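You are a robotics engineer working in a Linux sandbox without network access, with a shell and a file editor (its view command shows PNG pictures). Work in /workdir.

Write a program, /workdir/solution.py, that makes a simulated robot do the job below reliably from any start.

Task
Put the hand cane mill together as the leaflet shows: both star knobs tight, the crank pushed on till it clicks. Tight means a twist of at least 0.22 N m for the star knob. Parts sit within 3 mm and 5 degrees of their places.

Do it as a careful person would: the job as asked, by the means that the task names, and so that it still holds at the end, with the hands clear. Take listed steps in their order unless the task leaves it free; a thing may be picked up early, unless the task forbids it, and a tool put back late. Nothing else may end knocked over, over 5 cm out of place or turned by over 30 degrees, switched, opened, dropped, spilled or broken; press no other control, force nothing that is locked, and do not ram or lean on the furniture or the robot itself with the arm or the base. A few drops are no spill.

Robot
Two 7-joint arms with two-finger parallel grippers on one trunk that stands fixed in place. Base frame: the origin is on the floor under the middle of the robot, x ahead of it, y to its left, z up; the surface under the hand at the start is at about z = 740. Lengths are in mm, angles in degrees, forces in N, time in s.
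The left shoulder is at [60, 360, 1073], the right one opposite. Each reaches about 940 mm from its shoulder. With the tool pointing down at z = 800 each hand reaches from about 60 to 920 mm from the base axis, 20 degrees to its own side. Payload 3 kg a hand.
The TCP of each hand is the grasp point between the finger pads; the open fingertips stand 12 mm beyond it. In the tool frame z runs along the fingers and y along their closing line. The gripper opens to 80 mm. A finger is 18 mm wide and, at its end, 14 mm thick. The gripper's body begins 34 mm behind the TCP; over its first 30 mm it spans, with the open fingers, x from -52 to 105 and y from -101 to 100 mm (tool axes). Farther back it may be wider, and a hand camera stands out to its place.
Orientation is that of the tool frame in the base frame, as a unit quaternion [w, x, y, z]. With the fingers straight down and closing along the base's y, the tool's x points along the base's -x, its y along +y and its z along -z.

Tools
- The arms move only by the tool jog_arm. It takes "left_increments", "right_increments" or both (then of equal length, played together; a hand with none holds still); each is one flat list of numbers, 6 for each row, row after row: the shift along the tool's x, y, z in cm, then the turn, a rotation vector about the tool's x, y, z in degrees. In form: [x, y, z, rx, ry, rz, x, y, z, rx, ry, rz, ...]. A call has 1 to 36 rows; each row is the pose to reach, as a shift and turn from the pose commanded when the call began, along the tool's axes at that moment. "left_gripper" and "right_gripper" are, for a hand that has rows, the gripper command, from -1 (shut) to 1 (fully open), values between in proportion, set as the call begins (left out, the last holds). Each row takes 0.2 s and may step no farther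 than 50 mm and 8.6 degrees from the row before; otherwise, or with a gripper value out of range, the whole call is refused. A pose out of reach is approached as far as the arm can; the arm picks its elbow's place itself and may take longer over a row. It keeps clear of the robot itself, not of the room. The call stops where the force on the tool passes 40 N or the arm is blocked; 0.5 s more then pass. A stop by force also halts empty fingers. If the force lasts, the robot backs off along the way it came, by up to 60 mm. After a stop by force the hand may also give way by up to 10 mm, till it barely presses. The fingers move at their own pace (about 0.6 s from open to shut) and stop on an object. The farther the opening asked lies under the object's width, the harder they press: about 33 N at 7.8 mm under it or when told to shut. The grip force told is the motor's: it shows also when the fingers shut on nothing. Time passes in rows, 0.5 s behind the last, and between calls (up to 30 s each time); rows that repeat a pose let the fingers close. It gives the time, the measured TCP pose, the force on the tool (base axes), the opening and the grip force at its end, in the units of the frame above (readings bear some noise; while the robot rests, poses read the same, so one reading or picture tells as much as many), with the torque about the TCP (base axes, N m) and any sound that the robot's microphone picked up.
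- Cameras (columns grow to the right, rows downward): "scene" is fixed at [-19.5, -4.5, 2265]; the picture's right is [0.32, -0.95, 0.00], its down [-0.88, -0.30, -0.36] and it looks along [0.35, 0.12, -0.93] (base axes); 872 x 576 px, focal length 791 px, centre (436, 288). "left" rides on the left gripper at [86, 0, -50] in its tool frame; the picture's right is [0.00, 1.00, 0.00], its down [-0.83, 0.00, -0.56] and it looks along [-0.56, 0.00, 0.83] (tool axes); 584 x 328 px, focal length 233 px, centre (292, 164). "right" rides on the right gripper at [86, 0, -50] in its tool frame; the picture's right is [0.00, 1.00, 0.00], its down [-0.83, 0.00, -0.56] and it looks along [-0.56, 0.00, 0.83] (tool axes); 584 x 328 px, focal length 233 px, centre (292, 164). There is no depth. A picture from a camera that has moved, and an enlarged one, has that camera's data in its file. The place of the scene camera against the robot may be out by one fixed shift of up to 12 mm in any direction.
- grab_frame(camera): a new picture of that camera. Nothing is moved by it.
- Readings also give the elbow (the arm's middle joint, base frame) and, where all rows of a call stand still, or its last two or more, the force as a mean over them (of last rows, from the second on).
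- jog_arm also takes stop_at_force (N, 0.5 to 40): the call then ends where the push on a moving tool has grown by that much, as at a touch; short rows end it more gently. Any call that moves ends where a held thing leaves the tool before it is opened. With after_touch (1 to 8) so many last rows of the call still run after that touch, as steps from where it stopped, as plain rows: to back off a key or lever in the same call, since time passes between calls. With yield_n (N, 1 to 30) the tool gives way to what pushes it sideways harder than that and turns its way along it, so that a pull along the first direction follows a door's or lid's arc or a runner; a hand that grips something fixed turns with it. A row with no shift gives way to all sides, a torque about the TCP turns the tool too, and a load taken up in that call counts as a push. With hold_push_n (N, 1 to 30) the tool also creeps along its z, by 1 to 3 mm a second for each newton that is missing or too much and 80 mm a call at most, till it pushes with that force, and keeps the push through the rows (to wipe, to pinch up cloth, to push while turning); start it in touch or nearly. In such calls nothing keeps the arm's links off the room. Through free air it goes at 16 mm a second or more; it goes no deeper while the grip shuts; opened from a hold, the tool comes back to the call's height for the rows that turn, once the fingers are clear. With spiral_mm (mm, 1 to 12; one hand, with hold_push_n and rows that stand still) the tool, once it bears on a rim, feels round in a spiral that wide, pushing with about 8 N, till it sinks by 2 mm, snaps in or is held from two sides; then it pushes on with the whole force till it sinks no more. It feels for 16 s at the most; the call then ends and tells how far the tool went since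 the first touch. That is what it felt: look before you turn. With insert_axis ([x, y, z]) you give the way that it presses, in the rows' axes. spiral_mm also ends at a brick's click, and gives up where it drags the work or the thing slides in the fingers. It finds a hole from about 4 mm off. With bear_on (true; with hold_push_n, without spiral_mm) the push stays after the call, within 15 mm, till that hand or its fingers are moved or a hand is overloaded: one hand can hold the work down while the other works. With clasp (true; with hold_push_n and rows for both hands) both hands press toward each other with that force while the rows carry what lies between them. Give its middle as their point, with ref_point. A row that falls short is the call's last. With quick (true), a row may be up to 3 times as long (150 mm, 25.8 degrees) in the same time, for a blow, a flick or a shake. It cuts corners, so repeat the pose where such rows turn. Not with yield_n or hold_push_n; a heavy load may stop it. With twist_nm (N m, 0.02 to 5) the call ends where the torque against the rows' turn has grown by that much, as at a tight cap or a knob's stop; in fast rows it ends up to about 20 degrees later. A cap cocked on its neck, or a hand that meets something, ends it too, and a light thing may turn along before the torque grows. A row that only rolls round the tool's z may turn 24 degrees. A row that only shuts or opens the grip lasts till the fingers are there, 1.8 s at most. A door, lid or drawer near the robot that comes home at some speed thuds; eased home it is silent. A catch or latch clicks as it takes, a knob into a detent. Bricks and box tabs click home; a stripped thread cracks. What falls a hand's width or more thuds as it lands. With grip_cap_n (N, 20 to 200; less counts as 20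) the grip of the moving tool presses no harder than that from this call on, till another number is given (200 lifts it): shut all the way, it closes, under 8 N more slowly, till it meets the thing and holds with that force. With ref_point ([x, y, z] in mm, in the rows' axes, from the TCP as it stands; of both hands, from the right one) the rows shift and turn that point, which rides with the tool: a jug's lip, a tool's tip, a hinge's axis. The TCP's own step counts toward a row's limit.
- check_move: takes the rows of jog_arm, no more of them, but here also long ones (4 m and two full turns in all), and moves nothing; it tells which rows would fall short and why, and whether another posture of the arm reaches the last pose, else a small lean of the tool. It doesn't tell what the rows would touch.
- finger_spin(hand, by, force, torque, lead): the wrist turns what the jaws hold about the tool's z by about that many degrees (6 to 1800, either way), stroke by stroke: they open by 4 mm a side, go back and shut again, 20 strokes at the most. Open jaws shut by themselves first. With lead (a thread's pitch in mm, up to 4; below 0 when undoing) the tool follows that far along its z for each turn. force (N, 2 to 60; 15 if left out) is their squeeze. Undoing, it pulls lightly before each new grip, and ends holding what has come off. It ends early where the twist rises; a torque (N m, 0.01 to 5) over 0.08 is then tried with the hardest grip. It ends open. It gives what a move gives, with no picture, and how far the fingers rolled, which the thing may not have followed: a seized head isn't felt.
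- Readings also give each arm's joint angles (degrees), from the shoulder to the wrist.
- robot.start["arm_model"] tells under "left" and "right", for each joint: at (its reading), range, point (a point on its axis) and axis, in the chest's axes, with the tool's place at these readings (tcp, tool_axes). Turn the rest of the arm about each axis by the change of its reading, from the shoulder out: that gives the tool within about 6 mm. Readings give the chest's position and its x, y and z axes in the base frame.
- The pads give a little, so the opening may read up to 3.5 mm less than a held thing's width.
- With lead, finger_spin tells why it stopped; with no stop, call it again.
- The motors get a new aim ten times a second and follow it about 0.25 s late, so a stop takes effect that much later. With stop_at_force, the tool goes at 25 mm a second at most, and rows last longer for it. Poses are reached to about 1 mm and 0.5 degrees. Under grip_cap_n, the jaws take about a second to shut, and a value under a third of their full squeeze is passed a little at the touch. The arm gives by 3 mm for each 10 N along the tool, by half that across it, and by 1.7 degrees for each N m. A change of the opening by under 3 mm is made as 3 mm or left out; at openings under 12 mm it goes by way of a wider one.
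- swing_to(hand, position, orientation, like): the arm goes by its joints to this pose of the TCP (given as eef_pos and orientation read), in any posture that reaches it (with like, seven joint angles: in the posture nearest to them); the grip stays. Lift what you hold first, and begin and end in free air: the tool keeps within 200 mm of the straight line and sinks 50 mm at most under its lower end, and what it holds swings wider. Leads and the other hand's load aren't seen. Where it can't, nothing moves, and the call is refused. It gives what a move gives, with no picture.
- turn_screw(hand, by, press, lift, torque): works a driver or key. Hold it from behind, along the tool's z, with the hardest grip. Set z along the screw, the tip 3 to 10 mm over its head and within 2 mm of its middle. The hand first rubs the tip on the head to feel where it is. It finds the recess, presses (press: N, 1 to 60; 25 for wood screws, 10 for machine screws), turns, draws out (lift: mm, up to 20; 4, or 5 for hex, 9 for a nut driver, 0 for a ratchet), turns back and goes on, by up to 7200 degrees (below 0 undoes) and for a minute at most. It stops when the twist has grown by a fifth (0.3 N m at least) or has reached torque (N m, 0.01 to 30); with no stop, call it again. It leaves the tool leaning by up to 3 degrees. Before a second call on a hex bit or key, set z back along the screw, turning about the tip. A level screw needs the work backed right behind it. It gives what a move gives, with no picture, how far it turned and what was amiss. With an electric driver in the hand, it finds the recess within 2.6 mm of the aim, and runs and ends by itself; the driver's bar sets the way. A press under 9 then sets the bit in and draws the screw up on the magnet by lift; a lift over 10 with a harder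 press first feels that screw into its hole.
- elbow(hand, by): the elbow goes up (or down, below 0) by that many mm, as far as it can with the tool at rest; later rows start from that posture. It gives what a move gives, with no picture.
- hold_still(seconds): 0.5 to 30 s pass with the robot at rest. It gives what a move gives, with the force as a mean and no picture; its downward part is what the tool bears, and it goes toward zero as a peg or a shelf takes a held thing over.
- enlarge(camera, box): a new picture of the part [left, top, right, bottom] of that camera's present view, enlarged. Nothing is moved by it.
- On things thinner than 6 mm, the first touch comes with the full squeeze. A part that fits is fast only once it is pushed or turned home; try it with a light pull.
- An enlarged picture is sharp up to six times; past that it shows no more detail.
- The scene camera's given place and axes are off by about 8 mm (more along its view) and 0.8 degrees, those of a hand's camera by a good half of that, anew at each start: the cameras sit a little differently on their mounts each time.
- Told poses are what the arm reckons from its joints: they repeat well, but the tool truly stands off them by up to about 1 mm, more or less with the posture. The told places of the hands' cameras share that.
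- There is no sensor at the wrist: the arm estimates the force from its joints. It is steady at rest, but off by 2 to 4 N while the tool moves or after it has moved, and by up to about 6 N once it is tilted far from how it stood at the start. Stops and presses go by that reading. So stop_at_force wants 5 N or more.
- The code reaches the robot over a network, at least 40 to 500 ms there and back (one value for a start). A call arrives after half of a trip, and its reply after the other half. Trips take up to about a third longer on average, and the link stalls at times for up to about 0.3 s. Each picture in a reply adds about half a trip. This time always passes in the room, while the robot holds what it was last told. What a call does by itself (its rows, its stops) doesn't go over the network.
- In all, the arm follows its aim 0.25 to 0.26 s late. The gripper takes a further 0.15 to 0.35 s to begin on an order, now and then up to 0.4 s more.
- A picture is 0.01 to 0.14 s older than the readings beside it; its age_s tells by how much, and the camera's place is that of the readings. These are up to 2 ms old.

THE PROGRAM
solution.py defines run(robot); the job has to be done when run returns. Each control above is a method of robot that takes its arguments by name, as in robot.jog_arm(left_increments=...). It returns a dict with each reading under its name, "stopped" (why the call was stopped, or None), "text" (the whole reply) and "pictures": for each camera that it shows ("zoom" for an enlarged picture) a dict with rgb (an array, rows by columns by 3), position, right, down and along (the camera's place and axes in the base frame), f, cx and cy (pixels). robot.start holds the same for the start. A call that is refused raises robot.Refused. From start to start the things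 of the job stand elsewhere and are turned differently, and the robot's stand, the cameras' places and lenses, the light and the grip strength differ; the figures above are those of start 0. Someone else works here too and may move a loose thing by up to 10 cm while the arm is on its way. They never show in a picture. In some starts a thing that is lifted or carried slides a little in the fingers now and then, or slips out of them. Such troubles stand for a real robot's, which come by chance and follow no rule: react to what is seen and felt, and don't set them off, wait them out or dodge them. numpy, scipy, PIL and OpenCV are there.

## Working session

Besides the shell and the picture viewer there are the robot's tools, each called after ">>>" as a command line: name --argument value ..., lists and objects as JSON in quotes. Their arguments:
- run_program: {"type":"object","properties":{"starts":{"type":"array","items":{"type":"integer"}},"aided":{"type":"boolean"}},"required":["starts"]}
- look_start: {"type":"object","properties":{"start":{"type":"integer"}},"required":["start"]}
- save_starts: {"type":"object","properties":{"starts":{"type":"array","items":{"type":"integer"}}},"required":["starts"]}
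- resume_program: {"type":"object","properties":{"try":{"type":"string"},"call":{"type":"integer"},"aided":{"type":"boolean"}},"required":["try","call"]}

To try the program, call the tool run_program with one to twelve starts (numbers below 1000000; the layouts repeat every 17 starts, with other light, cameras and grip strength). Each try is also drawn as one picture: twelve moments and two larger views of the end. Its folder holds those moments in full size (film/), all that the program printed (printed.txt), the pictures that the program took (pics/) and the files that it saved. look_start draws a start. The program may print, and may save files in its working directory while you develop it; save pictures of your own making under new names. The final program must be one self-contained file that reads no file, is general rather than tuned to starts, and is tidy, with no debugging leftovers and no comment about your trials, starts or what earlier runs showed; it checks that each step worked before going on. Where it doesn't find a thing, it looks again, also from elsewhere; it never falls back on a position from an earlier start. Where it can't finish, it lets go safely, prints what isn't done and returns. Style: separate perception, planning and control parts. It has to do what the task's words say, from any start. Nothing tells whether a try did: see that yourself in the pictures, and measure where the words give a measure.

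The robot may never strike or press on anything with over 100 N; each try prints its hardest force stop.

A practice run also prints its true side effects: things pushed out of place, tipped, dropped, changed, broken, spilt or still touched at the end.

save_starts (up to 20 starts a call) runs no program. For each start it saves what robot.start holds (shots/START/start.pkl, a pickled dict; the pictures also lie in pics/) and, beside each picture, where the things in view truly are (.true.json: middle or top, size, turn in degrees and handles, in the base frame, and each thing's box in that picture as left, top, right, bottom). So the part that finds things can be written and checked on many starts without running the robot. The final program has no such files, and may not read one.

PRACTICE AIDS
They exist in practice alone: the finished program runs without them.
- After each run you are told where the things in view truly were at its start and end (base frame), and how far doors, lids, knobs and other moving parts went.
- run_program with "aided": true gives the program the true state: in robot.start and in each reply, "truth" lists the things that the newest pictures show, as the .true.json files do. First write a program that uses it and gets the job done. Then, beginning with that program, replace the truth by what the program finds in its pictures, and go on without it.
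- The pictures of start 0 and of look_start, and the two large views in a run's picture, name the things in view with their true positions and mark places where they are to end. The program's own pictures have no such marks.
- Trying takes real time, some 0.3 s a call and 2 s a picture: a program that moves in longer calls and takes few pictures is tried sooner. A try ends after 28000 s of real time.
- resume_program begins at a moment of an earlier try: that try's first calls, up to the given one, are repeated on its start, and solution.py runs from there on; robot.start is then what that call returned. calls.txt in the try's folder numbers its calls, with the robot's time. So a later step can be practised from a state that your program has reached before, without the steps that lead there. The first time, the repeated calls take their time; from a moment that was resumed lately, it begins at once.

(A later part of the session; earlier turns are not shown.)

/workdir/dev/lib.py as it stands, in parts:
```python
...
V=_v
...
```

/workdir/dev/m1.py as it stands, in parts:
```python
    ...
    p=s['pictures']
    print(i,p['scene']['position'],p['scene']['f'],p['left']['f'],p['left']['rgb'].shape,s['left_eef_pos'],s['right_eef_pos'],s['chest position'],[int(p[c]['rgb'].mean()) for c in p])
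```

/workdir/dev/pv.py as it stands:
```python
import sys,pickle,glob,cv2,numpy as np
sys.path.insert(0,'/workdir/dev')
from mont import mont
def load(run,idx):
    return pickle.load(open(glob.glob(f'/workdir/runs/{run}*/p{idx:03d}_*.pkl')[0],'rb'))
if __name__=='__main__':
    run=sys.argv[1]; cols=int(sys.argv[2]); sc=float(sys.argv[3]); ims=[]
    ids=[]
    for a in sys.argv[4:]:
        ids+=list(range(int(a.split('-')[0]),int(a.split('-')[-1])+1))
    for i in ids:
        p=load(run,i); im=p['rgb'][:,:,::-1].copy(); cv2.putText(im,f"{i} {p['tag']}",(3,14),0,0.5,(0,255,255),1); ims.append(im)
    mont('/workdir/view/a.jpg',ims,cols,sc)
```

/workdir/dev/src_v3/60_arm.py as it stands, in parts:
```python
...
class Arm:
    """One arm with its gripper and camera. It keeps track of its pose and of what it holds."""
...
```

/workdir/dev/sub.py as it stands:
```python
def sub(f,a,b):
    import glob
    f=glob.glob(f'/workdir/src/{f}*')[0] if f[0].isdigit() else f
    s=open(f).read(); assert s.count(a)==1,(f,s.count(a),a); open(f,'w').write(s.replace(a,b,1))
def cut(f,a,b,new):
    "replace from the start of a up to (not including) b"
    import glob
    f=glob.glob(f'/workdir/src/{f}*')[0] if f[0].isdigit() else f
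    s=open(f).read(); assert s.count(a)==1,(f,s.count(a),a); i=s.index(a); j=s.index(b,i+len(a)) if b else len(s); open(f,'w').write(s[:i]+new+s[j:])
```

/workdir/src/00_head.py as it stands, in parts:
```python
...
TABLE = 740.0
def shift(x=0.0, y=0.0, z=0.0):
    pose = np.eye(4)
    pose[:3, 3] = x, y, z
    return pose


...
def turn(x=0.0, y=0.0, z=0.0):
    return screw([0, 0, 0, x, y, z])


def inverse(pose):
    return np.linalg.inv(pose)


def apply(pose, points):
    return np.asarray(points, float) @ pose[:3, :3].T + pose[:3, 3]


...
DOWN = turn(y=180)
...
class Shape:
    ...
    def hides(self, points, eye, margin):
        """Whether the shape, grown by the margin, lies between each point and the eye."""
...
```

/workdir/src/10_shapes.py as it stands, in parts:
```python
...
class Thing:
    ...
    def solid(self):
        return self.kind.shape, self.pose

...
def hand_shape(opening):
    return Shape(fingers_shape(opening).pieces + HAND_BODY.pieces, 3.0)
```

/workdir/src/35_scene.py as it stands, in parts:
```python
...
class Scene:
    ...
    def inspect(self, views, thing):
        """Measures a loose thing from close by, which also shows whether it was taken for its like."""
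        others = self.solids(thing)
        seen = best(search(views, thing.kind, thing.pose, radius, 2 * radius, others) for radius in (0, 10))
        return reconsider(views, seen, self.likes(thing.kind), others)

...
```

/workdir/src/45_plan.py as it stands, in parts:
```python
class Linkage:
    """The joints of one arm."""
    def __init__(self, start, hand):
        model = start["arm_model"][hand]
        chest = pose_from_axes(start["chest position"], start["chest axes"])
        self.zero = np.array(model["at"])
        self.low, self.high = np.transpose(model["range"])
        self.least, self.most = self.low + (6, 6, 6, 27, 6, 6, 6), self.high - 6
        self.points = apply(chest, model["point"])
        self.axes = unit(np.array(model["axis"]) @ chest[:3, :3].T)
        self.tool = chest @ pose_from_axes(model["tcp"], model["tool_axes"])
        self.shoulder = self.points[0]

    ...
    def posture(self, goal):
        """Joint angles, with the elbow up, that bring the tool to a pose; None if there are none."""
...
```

```bash
cd /workdir && cat > /tmp/e.py <<'EOF'
from sub import *
sub('35','radius, 2 * radius, others) for radius in (0, 10))','radius, span, others) for radius, span in ((0, 4), (10, 20)))')
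EOF
dev/py /tmp/e.py; grep -h -E "^stock|^calib" runs/030*/log.txt | cut -c1-230; ls runs/030_start18/pics; dev/py -c "
from lib import *
ims=[cv2.resize(cv2.imread(sorted(glob.glob(f'runs/030_start{s}/pics/*scene.png'))[1]),None,fx=.75,fy=.75,interpolation=cv2.INTER_AREA) for s in (18,23,24,19)]
cv2.imwrite('view/a.jpg',np.vstack([np.hstack(ims[:2]),np.hstack(ims[2:])]))"; sed -n '1,/^class EdgeMatch/p' src/20_view.py
```

```text
stock fram45 gear67 brid74 leaf69 rubb74 rubb72 star64 star61 shor54 long38 roll51 low 62 pinn53 tall64 tall58 low 59 pinn58 cran73 pulp59 juic71 brid0 strangers [('[932 642]', 138), ('[920 -351]', 134)]
calib [1.40 1.92 0.28 0.76 0.16 0.00] frame [549.57 203.74 739.53 0.00 0.01 -3.09] score 0.56 <1>
calib [3.15 2.65 3.21 0.23 0.11 -0.02] frame [549.79 204.04 739.41 -0.01 0.01 -3.11] score 0.65 <2>
stock  strangers []
stock  strangers []
stock  strangers []
stock fram60 gear33 brid80 leaf69 rubb78 rubb79 star68 star63 long22 shor30 roll39 pinn58 low 33 tall64 low 35 tall62 pinn70 cran48 pulp69 juic64 brid0 strangers [('[933 -322]', 191), ('[977 548]', 238)]
calib [-2.00 -2.18 5.72 -0.37 0.12 0.45] frame [614.06 169.53 739.52 -0.00 -0.00 -2.86] score 0.59 <1>
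calib [3.10 9.02 -1.84 0.20 0.14 0.14] frame [614.04 169.32 739.21 -0.01 -0.00 -2.83] score 0.62 <2>
stock fram40 gear42 brid47 leaf58 rubb71 rubb79 star72 star70 shor46 long43 roll40 tall73 low 74 tall71 pinn73 pinn74 low 64 cran66 pulp60 juic73 brid0 strangers [('[969 -295]', 138), ('[962 730]', 142)]
calib [1.05 -1.91 5.36 -0.25 0.12 -0.83] frame [586.01 233.67 739.39 0.00 -0.00 0.09] score 0.58 <1>
calib [-2.81 2.77 -3.57 -0.12 0.18 -0.05] frame [585.65 233.73 739.92 0.01 0.01 0.02] score 0.64 <2>
stock fram52 gear73 brid77 leaf55 rubb73 rubb70 star68 star70 long43 shor46 roll57 tall63 low 64 low 67 tall67 pinn62 pinn65 cran63 pulp66 juic64 brid0 strangers [('[897 628]', 139), ('[886 -381]', 129)]
calib [-0.11 1.20 -0.36 -0.00 0.41 0.04] frame [533.31 163.16 739.69 0.00 -0.00 -1.03] score 0.62 <1>
calib [-2.72 1.28 -4.00 -0.12 -0.25 0.18] frame [533.54 163.23 739.43 -0.00 -0.00 -1.10] score 0.60 <2>
stock fram44 gear55 brid74 rubb73 rubb73 star68 star53 shor36 long29 roll62 tall58 tall64 pinn55 low 62 pinn66 low 57 cran55 pulp62 juic61 brid0 strangers [('[980 170]', 323), ('[949 708]', 129), ('[1038 -283]', 135)]
calib [2.68 -7.06 3.22 0.54 -0.38 -0.38] frame [621.66 179.60 739.53 -0.00 0.01 4.13] score 0.54 <1>
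calib [-1.02 2.20 5.42 0.25 0.32 -0.03] frame [622.00 179.46 739.37 -0.01 0.01 4.09] score 0.61 <2>
stock  strangers []
stock  strangers []
stock  strangers []
stock fram57 leaf37 rubb74 rubb81 star71 star69 shor32 long26 roll43 low 64 pinn69 low 62 pinn53 cran47 pulp64 juic44 strangers [('[969 -443]', 214), ('[717 56]', 212), ('[933 284]', 137), ('[893 525]', 171)]
calib [0.68 3.70 -0.83 0.13 -0.00 -0.08] frame [577.61 51.08 739.48 -0.01 -0.00 2.01] score 0.57 <1>
calib [-1.74 2.30 -3.38 0.06 0.05 0.09] frame [577.47 50.83 739.44 -0.01 -0.00 2.06] score 0.56 <2>
stock fram45 gear73 brid71 leaf65 rubb69 rubb60 star47 star52 shor50 long38 roll47 low 50 low 50 pinn55 pinn55 tall57 cran53 pulp57 juic53 brid0 strangers [('[962 661]', 134), ('[1006 -323]', 143)]
calib [1.40 0.53 -8.32 0.41 -0.03 0.15] frame [591.40 192.87 739.71 0.00 0.01 1.59] score 0.61 <1>
calib [-5.33 4.61 -1.11 0.24 -0.32 0.00] frame [591.59 193.75 739.38 0.00 0.02 1.51] score 0.67 <2>
000_left.json
000_left.png
000_right.json
000_right.png
000_scene.json
000_scene.png
007_scene.json
007_scene.png
008_scene.json
008_scene.png
009_scene.json
009_scene.png

# =============================================================================
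# Perception
# =============================================================================


def sample(image, pixels):
    pixels = np.asarray(pixels, np.float32)
    return cv2.remap(image, pixels[..., 0], pixels[..., 1], cv2.INTER_LINEAR)


def ramp(values, low, high):
    return np.clip((values - low) / (high - low), 0, 1)


def edge_strength(steep, askew=0.0):
    """From 0 for the grain of a picture to 1 for a strong edge that runs the expected way."""
    return steep ** 4 / (steep ** 4 + (2.5 * askew) ** 4 + 2.5 ** 4) * np.sqrt(steep / (steep + 6))


def thinned(indices, most):
    return indices[np.linspace(0, len(indices) - 1, min(most, len(indices))).astype(int)]


# Each tint from a pixel's redness, yellowness and darkness.
TINTS = {
    "green": lambda r, y, d: ramp(-r, 0.12, 0.28) * ramp(y, -0.1, 0.05),
    "red": lambda r, y, d: ramp(r - 1.5 * y, 0.25, 0.45),
    "yellow": lambda r, y, d: ramp(y - 2 * r, 0.2, 0.45) * ramp(r, 0.08, 0.18),
    "brass": lambda r, y, d: ramp(r, 0.1, 0.2) * ramp(y, 0.2, 0.35) * ramp(y - r, 0, 0.15),
    "wood": lambda r, y, d: ramp(r, 0.12, 0.22) * ramp(y, 0.12, 0.22) * ramp(abs(y - r), 0.35, 0.15),
    "black": lambda r, y, d: ramp(d, 0.3, 0.55) * ramp(abs(r) + abs(y), 0.5, 0.3),
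}
BEARINGS = 8


def in_sight(eye, points, shape, pose, others):
    """Which points of a shape neither that shape nor the others hide from an eye."""
    seen = np.ones(len(points), bool)
    blockers = [(blocker, place, 0.7) for blocker, place in others if place is not pose]
    for blocker, place, margin in [(shape, pose, 0.01), *blockers]:
        offset = apply(place, blocker.middle) - eye
        near = seen & (np.linalg.norm(np.cross(unit(points - eye), offset), axis=1) < blocker.radius + 1)
        if near.any():
            back = inverse(place)
            seen[near] = ~blocker.hides(apply(back, points[near]), apply(back, eye), margin)
    return seen


def share_in_sight(eye, thing, others):
    """How much of what an eye could see of a thing the others leave free."""
    places, normals, _ = thing.kind.shape.skin
    points = apply(thing.pose, (places + 0.2 * normals)[thinned(np.arange(len(places)), 150)])
    return in_sight(eye, points, *thing.solid, others).sum() / (in_sight(eye, points, *thing.solid, ()).sum() + 1)


class View:
    """A picture with the pose and the clarity of its camera, and the shapes known to stand in its way."""

    def __init__(self, picture, correction=shift(), clarity=1.0, blockers=()):
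        self.rgb = np.asarray(picture["rgb"])
        self.told = pose_from_axes(picture["position"], [picture[k] for k in ("right", "down", "along")])
        self.pose = self.told @ correction
        self.focal = picture["f"]
        self.centre = np.array([picture["cx"], picture["cy"]]) - 0.5
        self.size = np.array(self.rgb.shape[1::-1])
        self.clarity = clarity
        self.blockers = list(blockers)

    @property
    def eye(self):
        return self.pose[:3, 3]

    def project(self, points):
        local = apply(inverse(self.pose), points)
        return local[..., :2] / np.maximum(local[..., 2:], 1.0) * self.focal + self.centre

    def shows(self, pixels, border=3):
        return ((pixels > border) & (pixels < self.size - 1 - border)).all(axis=-1)

    def on_level(self, pixels, height):
        """The points at a given height that these pixels show."""
        flat = (np.asarray(pixels, float) - self.centre) / self.focal
        rays = flat @ self.pose[:3, :2].T + self.pose[:3, 2]
        return self.eye + rays * (height - self.eye[2]) / np.minimum(rays[..., 2:], -1e-3)

    def scale(self, points):
        """Pixels to the millimetre at these points."""
        return self.focal / np.maximum((points - self.eye) @ self.pose[:3, 2], 1.0)

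    @cached_property
    def slopes(self):
        """Slopes of brightness and of two colour contrasts along x and y, in units of the grain."""
        root = np.sqrt(self.rgb.astype(np.float32) + 4)
        mix = np.float32([[0.3, 0.5, 0.2], [0.8, -0.8, 0], [0.35, 0.35, -0.7]])
        channels = cv2.GaussianBlur(root @ mix.T / root.mean(), (0, 0), 0.9)
        across, down = (cv2.Scharr(channels, -1, *order, scale=1 / 32) for order in ((1, 0), (0, 1)))
        grain = np.percentile(np.hypot(across, down)[::3, ::3], 40, axis=(0, 1))
        grain = np.hypot(grain, 0.0015).astype(np.float32)
        return across / grain, down / grain

    @cached_property
    def hues(self):
        rgb = cv2.GaussianBlur(self.rgb.astype(np.float32), (0, 0), 1.0)
        red, green, blue = cv2.split(np.log(rgb + np.median(rgb[::4, ::4]) / 18 + 0.5))
        coarse = cv2.resize(green, None, fx=1 / 16, fy=1 / 16, interpolation=cv2.INTER_AREA)
        around = np.maximum(median_filter(coarse, 9), np.median(coarse) - 0.15)
        return red - green, green - blue, cv2.resize(around, tuple(self.size)) - green

    def tinted(self, tint):
        return TINTS[tint](*self.hues)

    @cached_property
    def bearings(self):
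        """For each direction, a picture of the edges that run that way, from 0 to 255."""
        across, down = self.slopes
        xx, yy, xy = (cv2.blur(np.einsum("ijk,ijk->ij", a, b), (3, 3))
                      for a, b in ((across, across), (down, down), (across, down)))
        clear = np.hypot(xx - yy, 2 * xy) + 1e-6
        strength = 255 * edge_strength(np.sqrt(clear)) / clear ** 2
        angles = np.arange(BEARINGS, dtype=np.float32) * np.float32(2 * np.pi / BEARINGS)
        return [(strength * np.maximum((xx - yy) * np.cos(a) + 2 * xy * np.sin(a), 0) ** 2).astype(np.uint8) for a in angles]

    def silhouette(self, solids, tint=...):
        """The pixels that these shapes cover, or only those that show a given tint."""
        mask = np.zeros(self.size[::-1], np.uint8)
        pieces = [(apply(pose, piece.corners), piece.tint) for shape, pose in solids for piece in shape.pieces]
        for corners, own in sorted(pieces, key=lambda piece: -np.linalg.norm(piece[0].mean(0) - self.eye)):
            if ((corners - self.eye) @ self.pose[:3, 2]).min() > 5:
                hull = cv2.convexHull(np.round(self.project(corners) * 8).astype(np.int32))
                cv2.fillConvexPoly(mask, hull, int(tint in (..., own)), shift=3)
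        return mask

    @cached_property
    def hidden(self):
        return self.silhouette(self.blockers)

    def unhidden(self, points, shape, pose, others):
        """Which points of a shape are in the picture with nothing known in front of them."""
        return self.shows(self.project(points)) & in_sight(self.eye, points, shape, pose, [*self.blockers, *others])

    def outline(self, shape, pose, others=(), most=1500):
        """The visible edge points of a shape: places, pixels and unit normals in the picture."""
        place, along, first, second = shape.edges
        sight = apply(inverse(pose), self.eye) - place
        front, back = (first * sight).sum(1) > 0, (second * sight).sum(1) > 0
        drawn = np.flatnonzero((front != back) | (front & ((first * second).sum(1) < 0.6)))
        drawn = thinned(drawn[self.shows(self.project(apply(pose, place[drawn])))], most)
        lifted = place[drawn] + 0.2 * unit(first[drawn] + second[drawn])
        drawn = drawn[self.unhidden(apply(pose, lifted), shape, pose, others)]
        points = apply(pose, place[drawn])
        pixels = self.project(points)
        tangents = self.project(points + along[drawn] @ pose[:3, :3].T) - pixels
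        broadside = np.linalg.norm(tangents, axis=1) > 0.25 * self.scale(points)
        return points[broadside], pixels[broadside], unit(tangents[broadside])[:, ::-1] * [1, -1]

    def face(self, shape, pose, tint, others=(), most=40):
        """Visible points of a shape's skin that have a tint."""
        places, normals, tints = shape.skin
        facing = (normals * unit(apply(inverse(pose), self.eye) - places)).sum(1) > 0.3
        chosen = thinned(np.flatnonzero(facing & (tints == tint)), most)
        points = apply(pose, places[chosen] + 0.2 * normals[chosen])
        return points[self.unhidden(points, shape, pose, others)]


class EdgeMatch:
```

View /workdir/view/a.jpg

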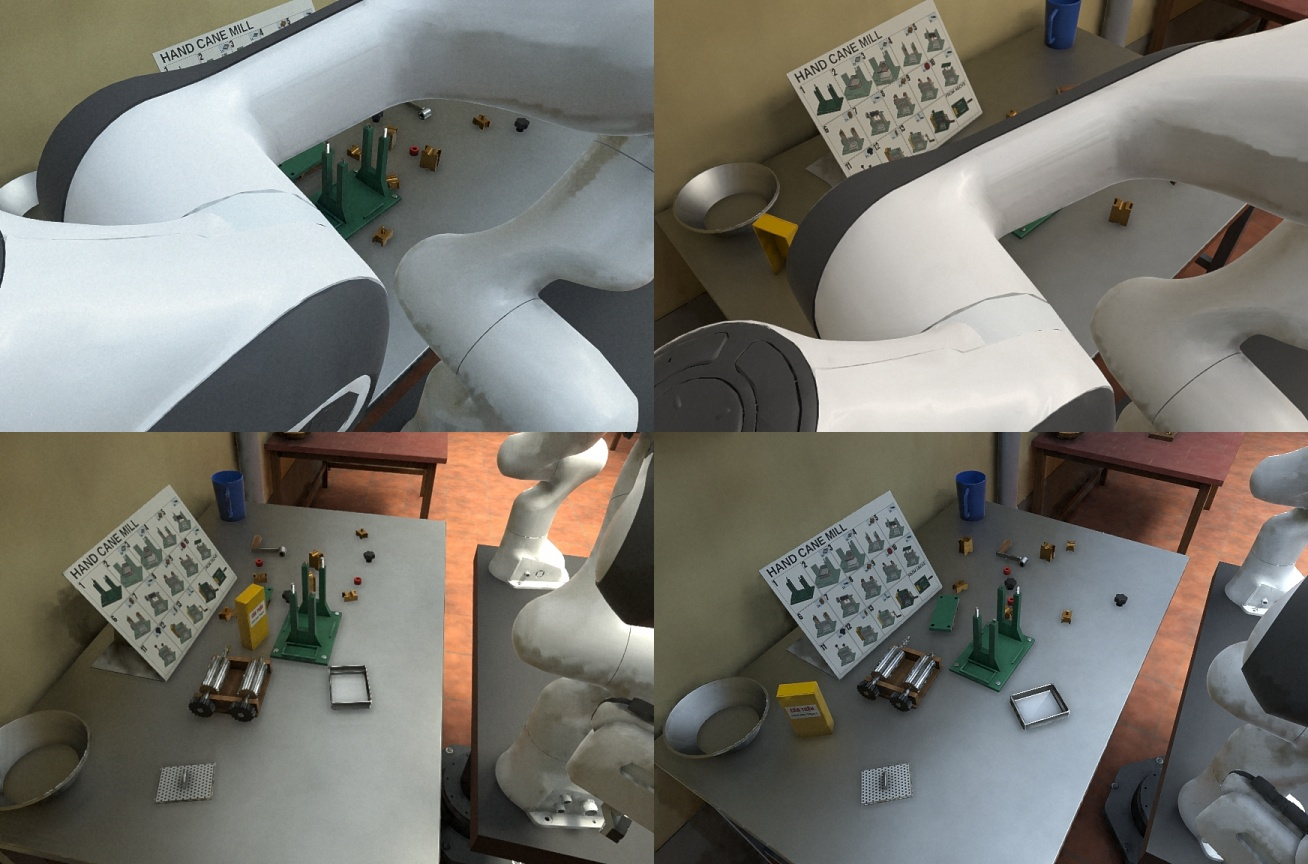

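>>> save_starts --starts '[17,18,19,20,21,22,23,24,25,26,27,28,29,30,31,32,33,34,35,36]'

```text
shots/17: start.pkl, pics/000_scene.true.json, pics/000_right.true.json, pics/000_left.true.json
shots/18: start.pkl, pics/000_scene.true.json, pics/000_right.true.json, pics/000_left.true.json
shots/19: start.pkl, pics/000_scene.true.json, pics/000_right.true.json, pics/000_left.true.json
shots/20: start.pkl, pics/000_scene.true.json, pics/000_right.true.json, pics/000_left.true.json
shots/21: start.pkl, pics/000_scene.true.json, pics/000_right.true.json, pics/000_left.true.json
shots/22: start.pkl, pics/000_scene.true.json, pics/000_right.true.json, pics/000_left.true.json
shots/23: start.pkl, pics/000_scene.true.json, pics/000_right.true.json, pics/000_left.true.json
shots/24: start.pkl, pics/000_scene.true.json, pics/000_right.true.json, pics/000_left.true.json
shots/25: start.pkl, pics/000_scene.true.json, pics/000_right.true.json, pics/000_left.true.json
shots/26: start.pkl, pics/000_scene.true.json, pics/000_right.true.json, pics/000_left.true.json
shots/27: start.pkl, pics/000_scene.true.json, pics/000_right.true.json, pics/000_left.true.json
shots/28: start.pkl, pics/000_scene.true.json, pics/000_right.true.json, pics/000_left.true.json
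shots/29: start.pkl, pics/000_scene.true.json, pics/000_right.true.json, pics/000_left.true.json
shots/30: start.pkl, pics/000_scene.true.json, pics/000_right.true.json, pics/000_left.true.json
shots/31: start.pkl, pics/000_scene.true.json, pics/000_right.true.json, pics/000_left.true.json
shots/32: start.pkl, pics/000_scene.true.json, pics/000_right.true.json, pics/000_left.true.json
shots/33: start.pkl, pics/000_scene.true.json, pics/000_right.true.json, pics/000_left.true.json
shots/34: start.pkl, pics/000_scene.true.json, pics/000_right.true.json, pics/000_left.true.json
shots/35: start.pkl, pics/000_scene.true.json, pics/000_right.true.json, pics/000_left.true.json
shots/36: start.pkl, pics/000_scene.true.json, pics/000_right.true.json, pics/000_left.true.json
```

>>> save_starts --starts '[37,38,39,40,41,42,43,44,45,46,47,48,49,50,51,52,53,54,55,56]'

```text
shots/37: start.pkl, pics/000_scene.true.json, pics/000_right.true.json, pics/000_left.true.json
shots/38: start.pkl, pics/000_scene.true.json, pics/000_right.true.json, pics/000_left.true.json
shots/39: start.pkl, pics/000_scene.true.json, pics/000_right.true.json, pics/000_left.true.json
shots/40: start.pkl, pics/000_scene.true.json, pics/000_right.true.json, pics/000_left.true.json
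shots/41: start.pkl, pics/000_scene.true.json, pics/000_right.true.json, pics/000_left.true.json
shots/42: start.pkl, pics/000_scene.true.json, pics/000_right.true.json, pics/000_left.true.json
shots/43: start.pkl, pics/000_scene.true.json, pics/000_right.true.json, pics/000_left.true.json
shots/44: start.pkl, pics/000_scene.true.json, pics/000_right.true.json, pics/000_left.true.json
shots/45: start.pkl, pics/000_scene.true.json, pics/000_right.true.json, pics/000_left.true.json
shots/46: start.pkl, pics/000_scene.true.json, pics/000_right.true.json, pics/000_left.true.json
shots/47: start.pkl, pics/000_scene.true.json, pics/000_right.true.json, pics/000_left.true.json
shots/48: start.pkl, pics/000_scene.true.json, pics/000_right.true.json, pics/000_left.true.json
shots/49: start.pkl, pics/000_scene.true.json, pics/000_right.true.json, pics/000_left.true.json
shots/50: start.pkl, pics/000_scene.true.json, pics/000_right.true.json, pics/000_left.true.json
shots/51: start.pkl, pics/000_scene.true.json, pics/000_right.true.json, pics/000_left.true.json
shots/52: start.pkl, pics/000_scene.true.json, pics/000_right.true.json, pics/000_left.true.json
shots/53: start.pkl, pics/000_scene.true.json, pics/000_right.true.json, pics/000_left.true.json
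shots/54: start.pkl, pics/000_scene.true.json, pics/000_right.true.json, pics/000_left.true.json
shots/55: start.pkl, pics/000_scene.true.json, pics/000_right.true.json, pics/000_left.true.json
shots/56: start.pkl, pics/000_scene.true.json, pics/000_right.true.json, pics/000_left.true.json
```

>>> save_starts --starts '[1001,2002,3003,4004,5005,60006,70007,80008,90009,100010,211011,312012,413013,514014,615015,716016,817017,918018,999019,123456]'

```text
shots/1001: start.pkl, pics/000_scene.true.json, pics/000_right.true.json, pics/000_left.true.json
shots/2002: start.pkl, pics/000_scene.true.json, pics/000_right.true.json, pics/000_left.true.json
shots/3003: start.pkl, pics/000_scene.true.json, pics/000_right.true.json, pics/000_left.true.json
shots/4004: start.pkl, pics/000_scene.true.json, pics/000_right.true.json, pics/000_left.true.json
shots/5005: start.pkl, pics/000_scene.true.json, pics/000_right.true.json, pics/000_left.true.json
shots/60006: start.pkl, pics/000_scene.true.json, pics/000_right.true.json, pics/000_left.true.json
shots/70007: start.pkl, pics/000_scene.true.json, pics/000_right.true.json, pics/000_left.true.json
shots/80008: start.pkl, pics/000_scene.true.json, pics/000_right.true.json, pics/000_left.true.json
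shots/90009: start.pkl, pics/000_scene.true.json, pics/000_right.true.json, pics/000_left.true.json
shots/100010: start.pkl, pics/000_scene.true.json, pics/000_right.true.json, pics/000_left.true.json
shots/211011: start.pkl, pics/000_scene.true.json, pics/000_right.true.json, pics/000_left.true.json
shots/312012: start.pkl, pics/000_scene.true.json, pics/000_right.true.json, pics/000_left.true.json
shots/413013: start.pkl, pics/000_scene.true.json, pics/000_right.true.json, pics/000_left.true.json
shots/514014: start.pkl, pics/000_scene.true.json, pics/000_right.true.json, pics/000_left.true.json
shots/615015: start.pkl, pics/000_scene.true.json, pics/000_right.true.json, pics/000_left.true.json
shots/716016: start.pkl, pics/000_scene.true.json, pics/000_right.true.json, pics/000_left.true.json
shots/817017: start.pkl, pics/000_scene.true.json, pics/000_right.true.json, pics/000_left.true.json
shots/918018: start.pkl, pics/000_scene.true.json, pics/000_right.true.json, pics/000_left.true.json
shots/999019: start.pkl, pics/000_scene.true.json, pics/000_right.true.json, pics/000_left.true.json
shots/123456: start.pkl, pics/000_scene.true.json, pics/000_right.true.json, pics/000_left.true.json
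```

```bash
cd /workdir; cat > /tmp/t.py <<'EOF'
from lib import *
S=sorted(int(x) for x in os.listdir('shots'))
o=[]
for s in S:
    st=pickle.load(open(f'shots/{s}/start.pkl','rb')); p=st['pictures']['scene']
    o.append(f"{s}:{V(p['position'],0)} f{p['f']:.0f}")
    if s in(0,17,30,1001): print(s,p['rgb'].shape,st['pictures']['left']['rgb'].shape,st['pictures']['left']['f'],st['chest position'],st['left_eef_pos'],st['right_eef_pos'])
print('  '.join(o))
L=[]
for s in S:
    st=pickle.load(open(f'shots/{s}/start.pkl','rb'))
    for h in('left','right'):
        class R: start=st
        a=Arm(R,h); L.append([*a.lens[:3,3],*a.lens[:3,2],st['pictures'][h]['f'],*st['pictures'][h]['rgb'].shape[:2],*abs(a.linkage.shoulder)])
print(np.min(L,0),np.max(L,0),sep='\n')
ims=[cv2.putText(cv2.resize(cv2.imread(f'shots/{s}/pics/000_scene.png'),(300,198),interpolation=cv2.INTER_AREA),str(s),(3,14),0,.5,(0,255,255)) for s in range(17,47)]
cv2.imwrite('view/a.jpg',np.vstack([np.hstack(ims[i:i+5]) for i in range(0,30,5)]))
EOF
dev/py /tmp/t.py
```

```text
0 (576, 872, 3) (328, 584, 3) 232.8 [-0.2, 0.1, 1073.0] [556.0, 318.5, 1138.8] [482.0, -217.3, 1081.3]
17 (576, 872, 3) (328, 584, 3) 232.8 [-0.2, -0.2, 1073.0] [503.3, 199.2, 1114.6] [658.4, -199.0, 1121.4]
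30 (576, 872, 3) (328, 584, 3) 232.8 [-0.2, 0.3, 1073.1] [574.0, 105.3, 1144.5] [534.2, -397.5, 1158.3]
1001 (576, 872, 3) (328, 584, 3) 232.8 [-0.0, 0.1, 1072.9] [521.3, 271.3, 1156.8] [571.3, -216.2, 1118.4]
0:[-20 -4 2265] f791  1:[108 -15 1849] f791  2:[304 243 1916] f784  3:[278 63 1926] f685  4:[157 191 2264] f791  5:[196 26 2289] f791  6:[200 -257 2224] f791  7:[100 180 2236] f791  8:[374 282 1967] f597  9:[394 114 1919] f616  10:[324 338 1926] f749  11:[110 130 1952] f684  12:[232 302 1993] f720  13:[86 -15 1907] f781  14:[330 -142 1899] f615  15:[390 46 1926] f770  16:[120 -145 2219] f791  17:[169 52 1964] f653  18:[-14 659 1513] f676  19:[270 875 1567] f596  20:[326 373 1938] f759  21:[53 160 2234] f791  22:[46 92 2244] f791  23:[14 672 1567] f711  24:[341 878 1483] f607  25:[43 -58 2222] f768  26:[426 -205 1897] f556  27:[287 95 1939] f664  28:[128 490 2296] f791  29:[46 211 2314] f791  30:[-107 -946 1642] f791  31:[361 278 1953] f735  32:[304 -104 1880] f620  33:[322 132 1948] f791  34:[57 215 2312] f791  35:[13 687 1503] f604  36:[141 859 1507] f643  37:[383 15 1937] f728  38:[296 93 1933] f600  39:[381 253 1964] f620  40:[285 234 1912] f725  41:[204 -0 2273] f791  42:[154 213 2285] f791  43:[316 100 1902] f733  44:[157 908 1508] f614  45:[258 227 2000] f690  46:[233 261 1999] f791  47:[220 758 1714] f656  48:[227 124 1926] f697  49:[372 143 1928] f662  50:[337 200 1951] f736  51:[298 172 2008] f645  52:[162 94 1869] f713  53:[419 403 1910] f604  54:[164 81 2263] f791  55:[237 186 1924] f691  56:[370 199 1968] f714  1001:[224 59 1884] f743  2002:[224 848 1626] f625  3003:[15 118 2288] f791  4004:[201 387 2186] f736  5005:[91 -673 1506] f748  60006:[194 119 1953] f706  70007:[96 137 2213] f791  80008:[272 75 1923] f639  90009:[16 128 2285] f791  100010:[150 278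 2260] f791  123456:[304 225 1918] f791  211011:[340 297 1912] f674  312012:[58 912 1612] f791  413013:[249 88 1895] f713  514014:[289 147 1917] f680  615015:[257 152 1916] f632  716016:[160 -110 2246] f791  817017:[94 -146 2212] f791  918018:[136 7 1861] f787  999019:[1 28 2210] f791
[  85.5    -1.07  -51.7    -0.56   -0.      0.83  232.8   328.    584.     59.66  359.69 1072.8 ]
[  89.8    -0.2   -47.8    -0.56    0.      0.83  232.8   328.    584.     60.3   360.31 1073.2 ]
```

View /workdir/view/a.jpg

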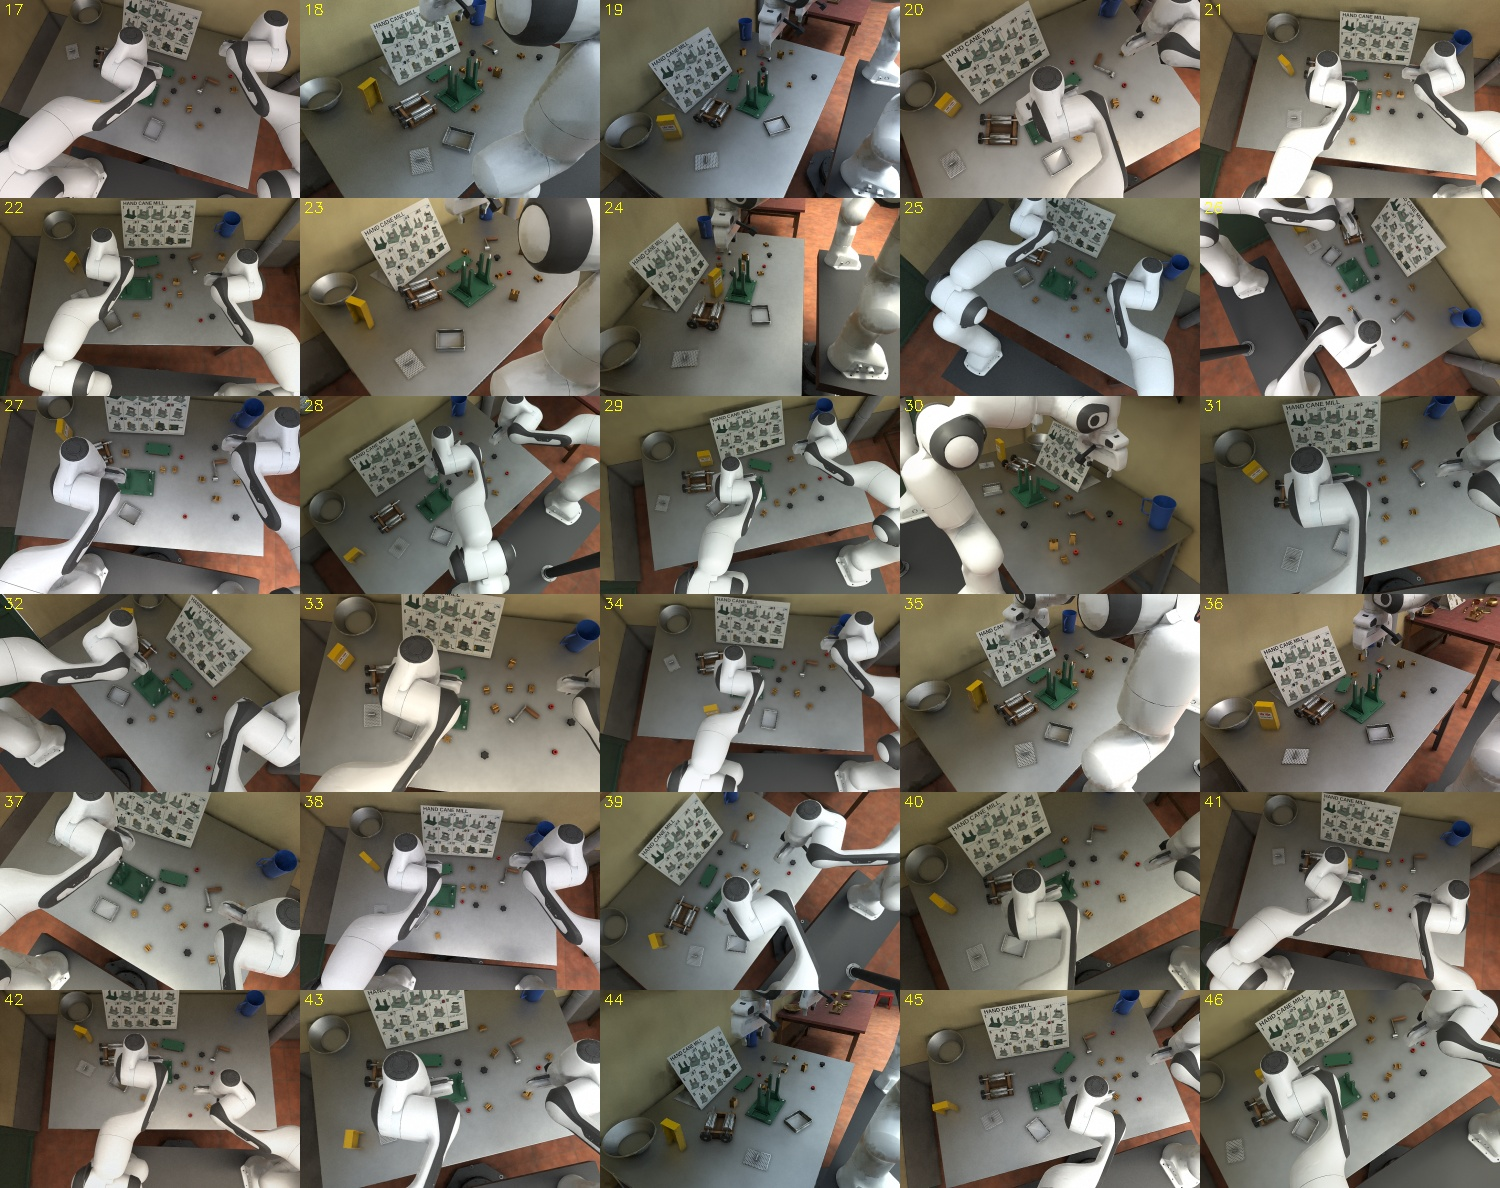

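```bash
cd /workdir && cat > /tmp/t.py <<'EOF'
from lib import *
S=sorted(int(x) for x in os.listdir('shots'))
grid=np.array(list(itertools.product(range(330,900,60),range(-450,720,60),[TABLE])))
st=pickle.load(open(f'shots/0/start.pkl','rb'))
eyes={s:np.array(pickle.load(open(f'shots/{s}/start.pkl','rb'))['pictures']['scene']['position']) for s in S}
side=[s for s in S if eyes[s][2]<1800]; print(side)
L=Linkage(st,'left')
rows=[]
for b,d,z in itertools.product((0,20,40,60,83,100,115,130,150),(330,450,560),(900,1000,1133,1300,1450)):
    p=shift(*L.shoulder[:2])@turn(z=b)@shift(d,0,z)@turn(z=-23)@DOWN; q=L.posture(p)
    if q is None: continue
    sol=[L.solid(q),(hand_shape(80),p)]
    def occ(e):
        g=grid
        if e[1]<-500: e=e*(1,-1,1); g=grid*(1,-1,1)
        return np.any([sh.hides(apply(inverse(po),g),apply(inverse(po),e),0) for sh,po in sol],0).mean()
    o=[occ(eyes[s]) for s in side]; rows.append((np.mean(o),b,d,z,V(np.array(o)*100,0),'top %.0f'%(100*max(occ(eyes[s]) for s in S if s not in side)),V(q,0)))
for r in sorted(rows)[:16]: print(*r[1:])
for r in sorted(rows):
    if r[1] in(83,100) and r[3]<1200: print(*r[1:])
EOF
dev/py /tmp/t.py; dev/py -c "
from lib import *
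ims=[cv2.resize(cv2.imread(f'shots/{s}/pics/000_scene.png'),None,fx=.7,fy=.7,interpolation=cv2.INTER_AREA) for s in (28,4004,5005,53)]
cv2.imwrite('view/a.jpg',np.vstack([np.hstack(ims[:2]),np.hstack(ims[2:])]))"
```

```text
[18, 19, 23, 24, 30, 35, 36, 44, 47, 2002, 5005, 312012]
150 560 900 [0 0 0 0 6 0 0 0 0 0 0 0] top 0 [-150 16 -0 125 0 39 -23]
130 560 900 [6 0 0 0 12 0 0 0 0 0 0 0] top 0 [-130 16 -0 125 0 39 -23]
150 560 1000 [6 0 0 0 12 2 0 0 0 0 0 0] top 0 [-150 7 -0 121 0 52 -23]
150 560 1300 [10 0 2 0 14 4 0 0 0 0 0 0] top 0 [-150 3 -0 81 0 96 -23]
150 450 900 [11 0 3 0 15 6 0 0 0 0 0 0] top 0 [-150 1 -0 147 0 32 -23]
150 560 1133 [12 0 4 0 16 6 0 0 0 0 0 0] top 0 [-150 -0 -0 109 0 71 -23]
150 450 1450 [12 0 6 0 18 7 0 0 0 0 0 0] top 0 [-150 -2 -0 62 0 120 -23]
130 560 1000 [15 0 4 0 18 6 0 0 0 0 0 0] top 0 [-130 7 -0 121 0 52 -23]
0 330 1450 [12 0 8 0 18 7 0 0 0 0 0 0] top 55 [-0 -24 -0 84 0 119 -23]
130 560 1300 [19 0 8 0 18 8 0 0 0 0 0 0] top 0 [-130 3 -0 81 0 96 -23]
130 450 900 [20 0 8 0 19 8 0 0 0 0 0 0] top 0 [-130 1 -0 147 0 32 -23]
130 560 1133 [20 0 8 0 20 8 0 0 0 0 0 0] top 0 [-130 -0 -0 109 0 71 -23]
130 450 1450 [22 0 10 0 20 10 0 0 0 0 0 0] top 0 [-130 -2 -0 62 0 120 -23]
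20 330 1450 [12 0 8 0 16 6 0 0 22 0 0 0] top 40 [-20 -24 -0 84 0 119 -23]
0 330 1300 [6 0 14 0 11 0 0 0 32 6 3 0] top 34 [-0 -38 -0 120 0 98 -23]
150 450 1000 [22 0 12 0 22 12 0 0 0 0 4 0] top 0 [-150 -11 -0 143 0 49 -23]
100 330 1000 [36 0 19 0 34 22 0 0 0 0 8 1] top 0 [-100 -34 -0 163 -0 52 -23]
100 450 900 [65 0 31 0 41 36 0 0 0 0 12 2] top 0 [-100 1 -0 147 0 32 -23]
100 450 1000 [68 0 30 0 43 38 0 0 0 0 12 2] top 0 [-100 -11 -0 143 0 49 -23]
100 560 900 [82 0 30 0 46 54 0 0 0 0 6 2] top 0 [-100 16 -0 125 0 39 -23]
83 330 1000 [67 0 37 0 54 53 0 0 0 0 20 10] top 0 [-83 -34 -0 163 -0 52 -23]
100 560 1000 [86 0 36 0 50 60 0 0 0 0 14 2] top 0 [-100 7 -0 121 0 52 -23]
100 330 1133 [94 0 36 0 51 68 0 0 0 0 12 2] top 2 [-100 -42 -0 147 0 75 -23]
100 450 1133 [100 0 48 0 62 92 0 0 0 0 15 2] top 0 [-100 -19 -0 130 0 69 -23]
100 560 1133 [100 0 55 0 70 100 0 0 0 0 17 2] top 0 [-100 -0 -0 109 0 71 -23]
83 450 900 [90 0 62 0 66 78 4 0 0 0 41 18] top 0 [-83 1 -0 147 0 32 -23]
83 450 1000 [96 0 65 0 78 88 9 0 0 0 43 22] top 0 [-83 -11 -0 143 0 49 -23]
83 560 900 [100 0 79 0 80 95 10 2 0 0 58 25] top 0 [-83 16 -0 125 0 39 -23]
83 330 1133 [100 0 94 0 88 100 12 5 0 0 78 27] top 0 [-83 -42 -0 147 0 75 -23]
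83 560 1000 [100 0 88 0 91 100 16 10 0 0 69 30] top 0 [-83 7 -0 121 0 52 -23]
83 450 1133 [100 0 100 0 100 100 32 18 0 0 100 48] top 0 [-83 -19 -0 130 0 69 -23]
83 560 1133 [100 0 100 0 100 100 57 34 0 0 100 63] top 0 [-83 -0 -0 109 0 71 -23]
```

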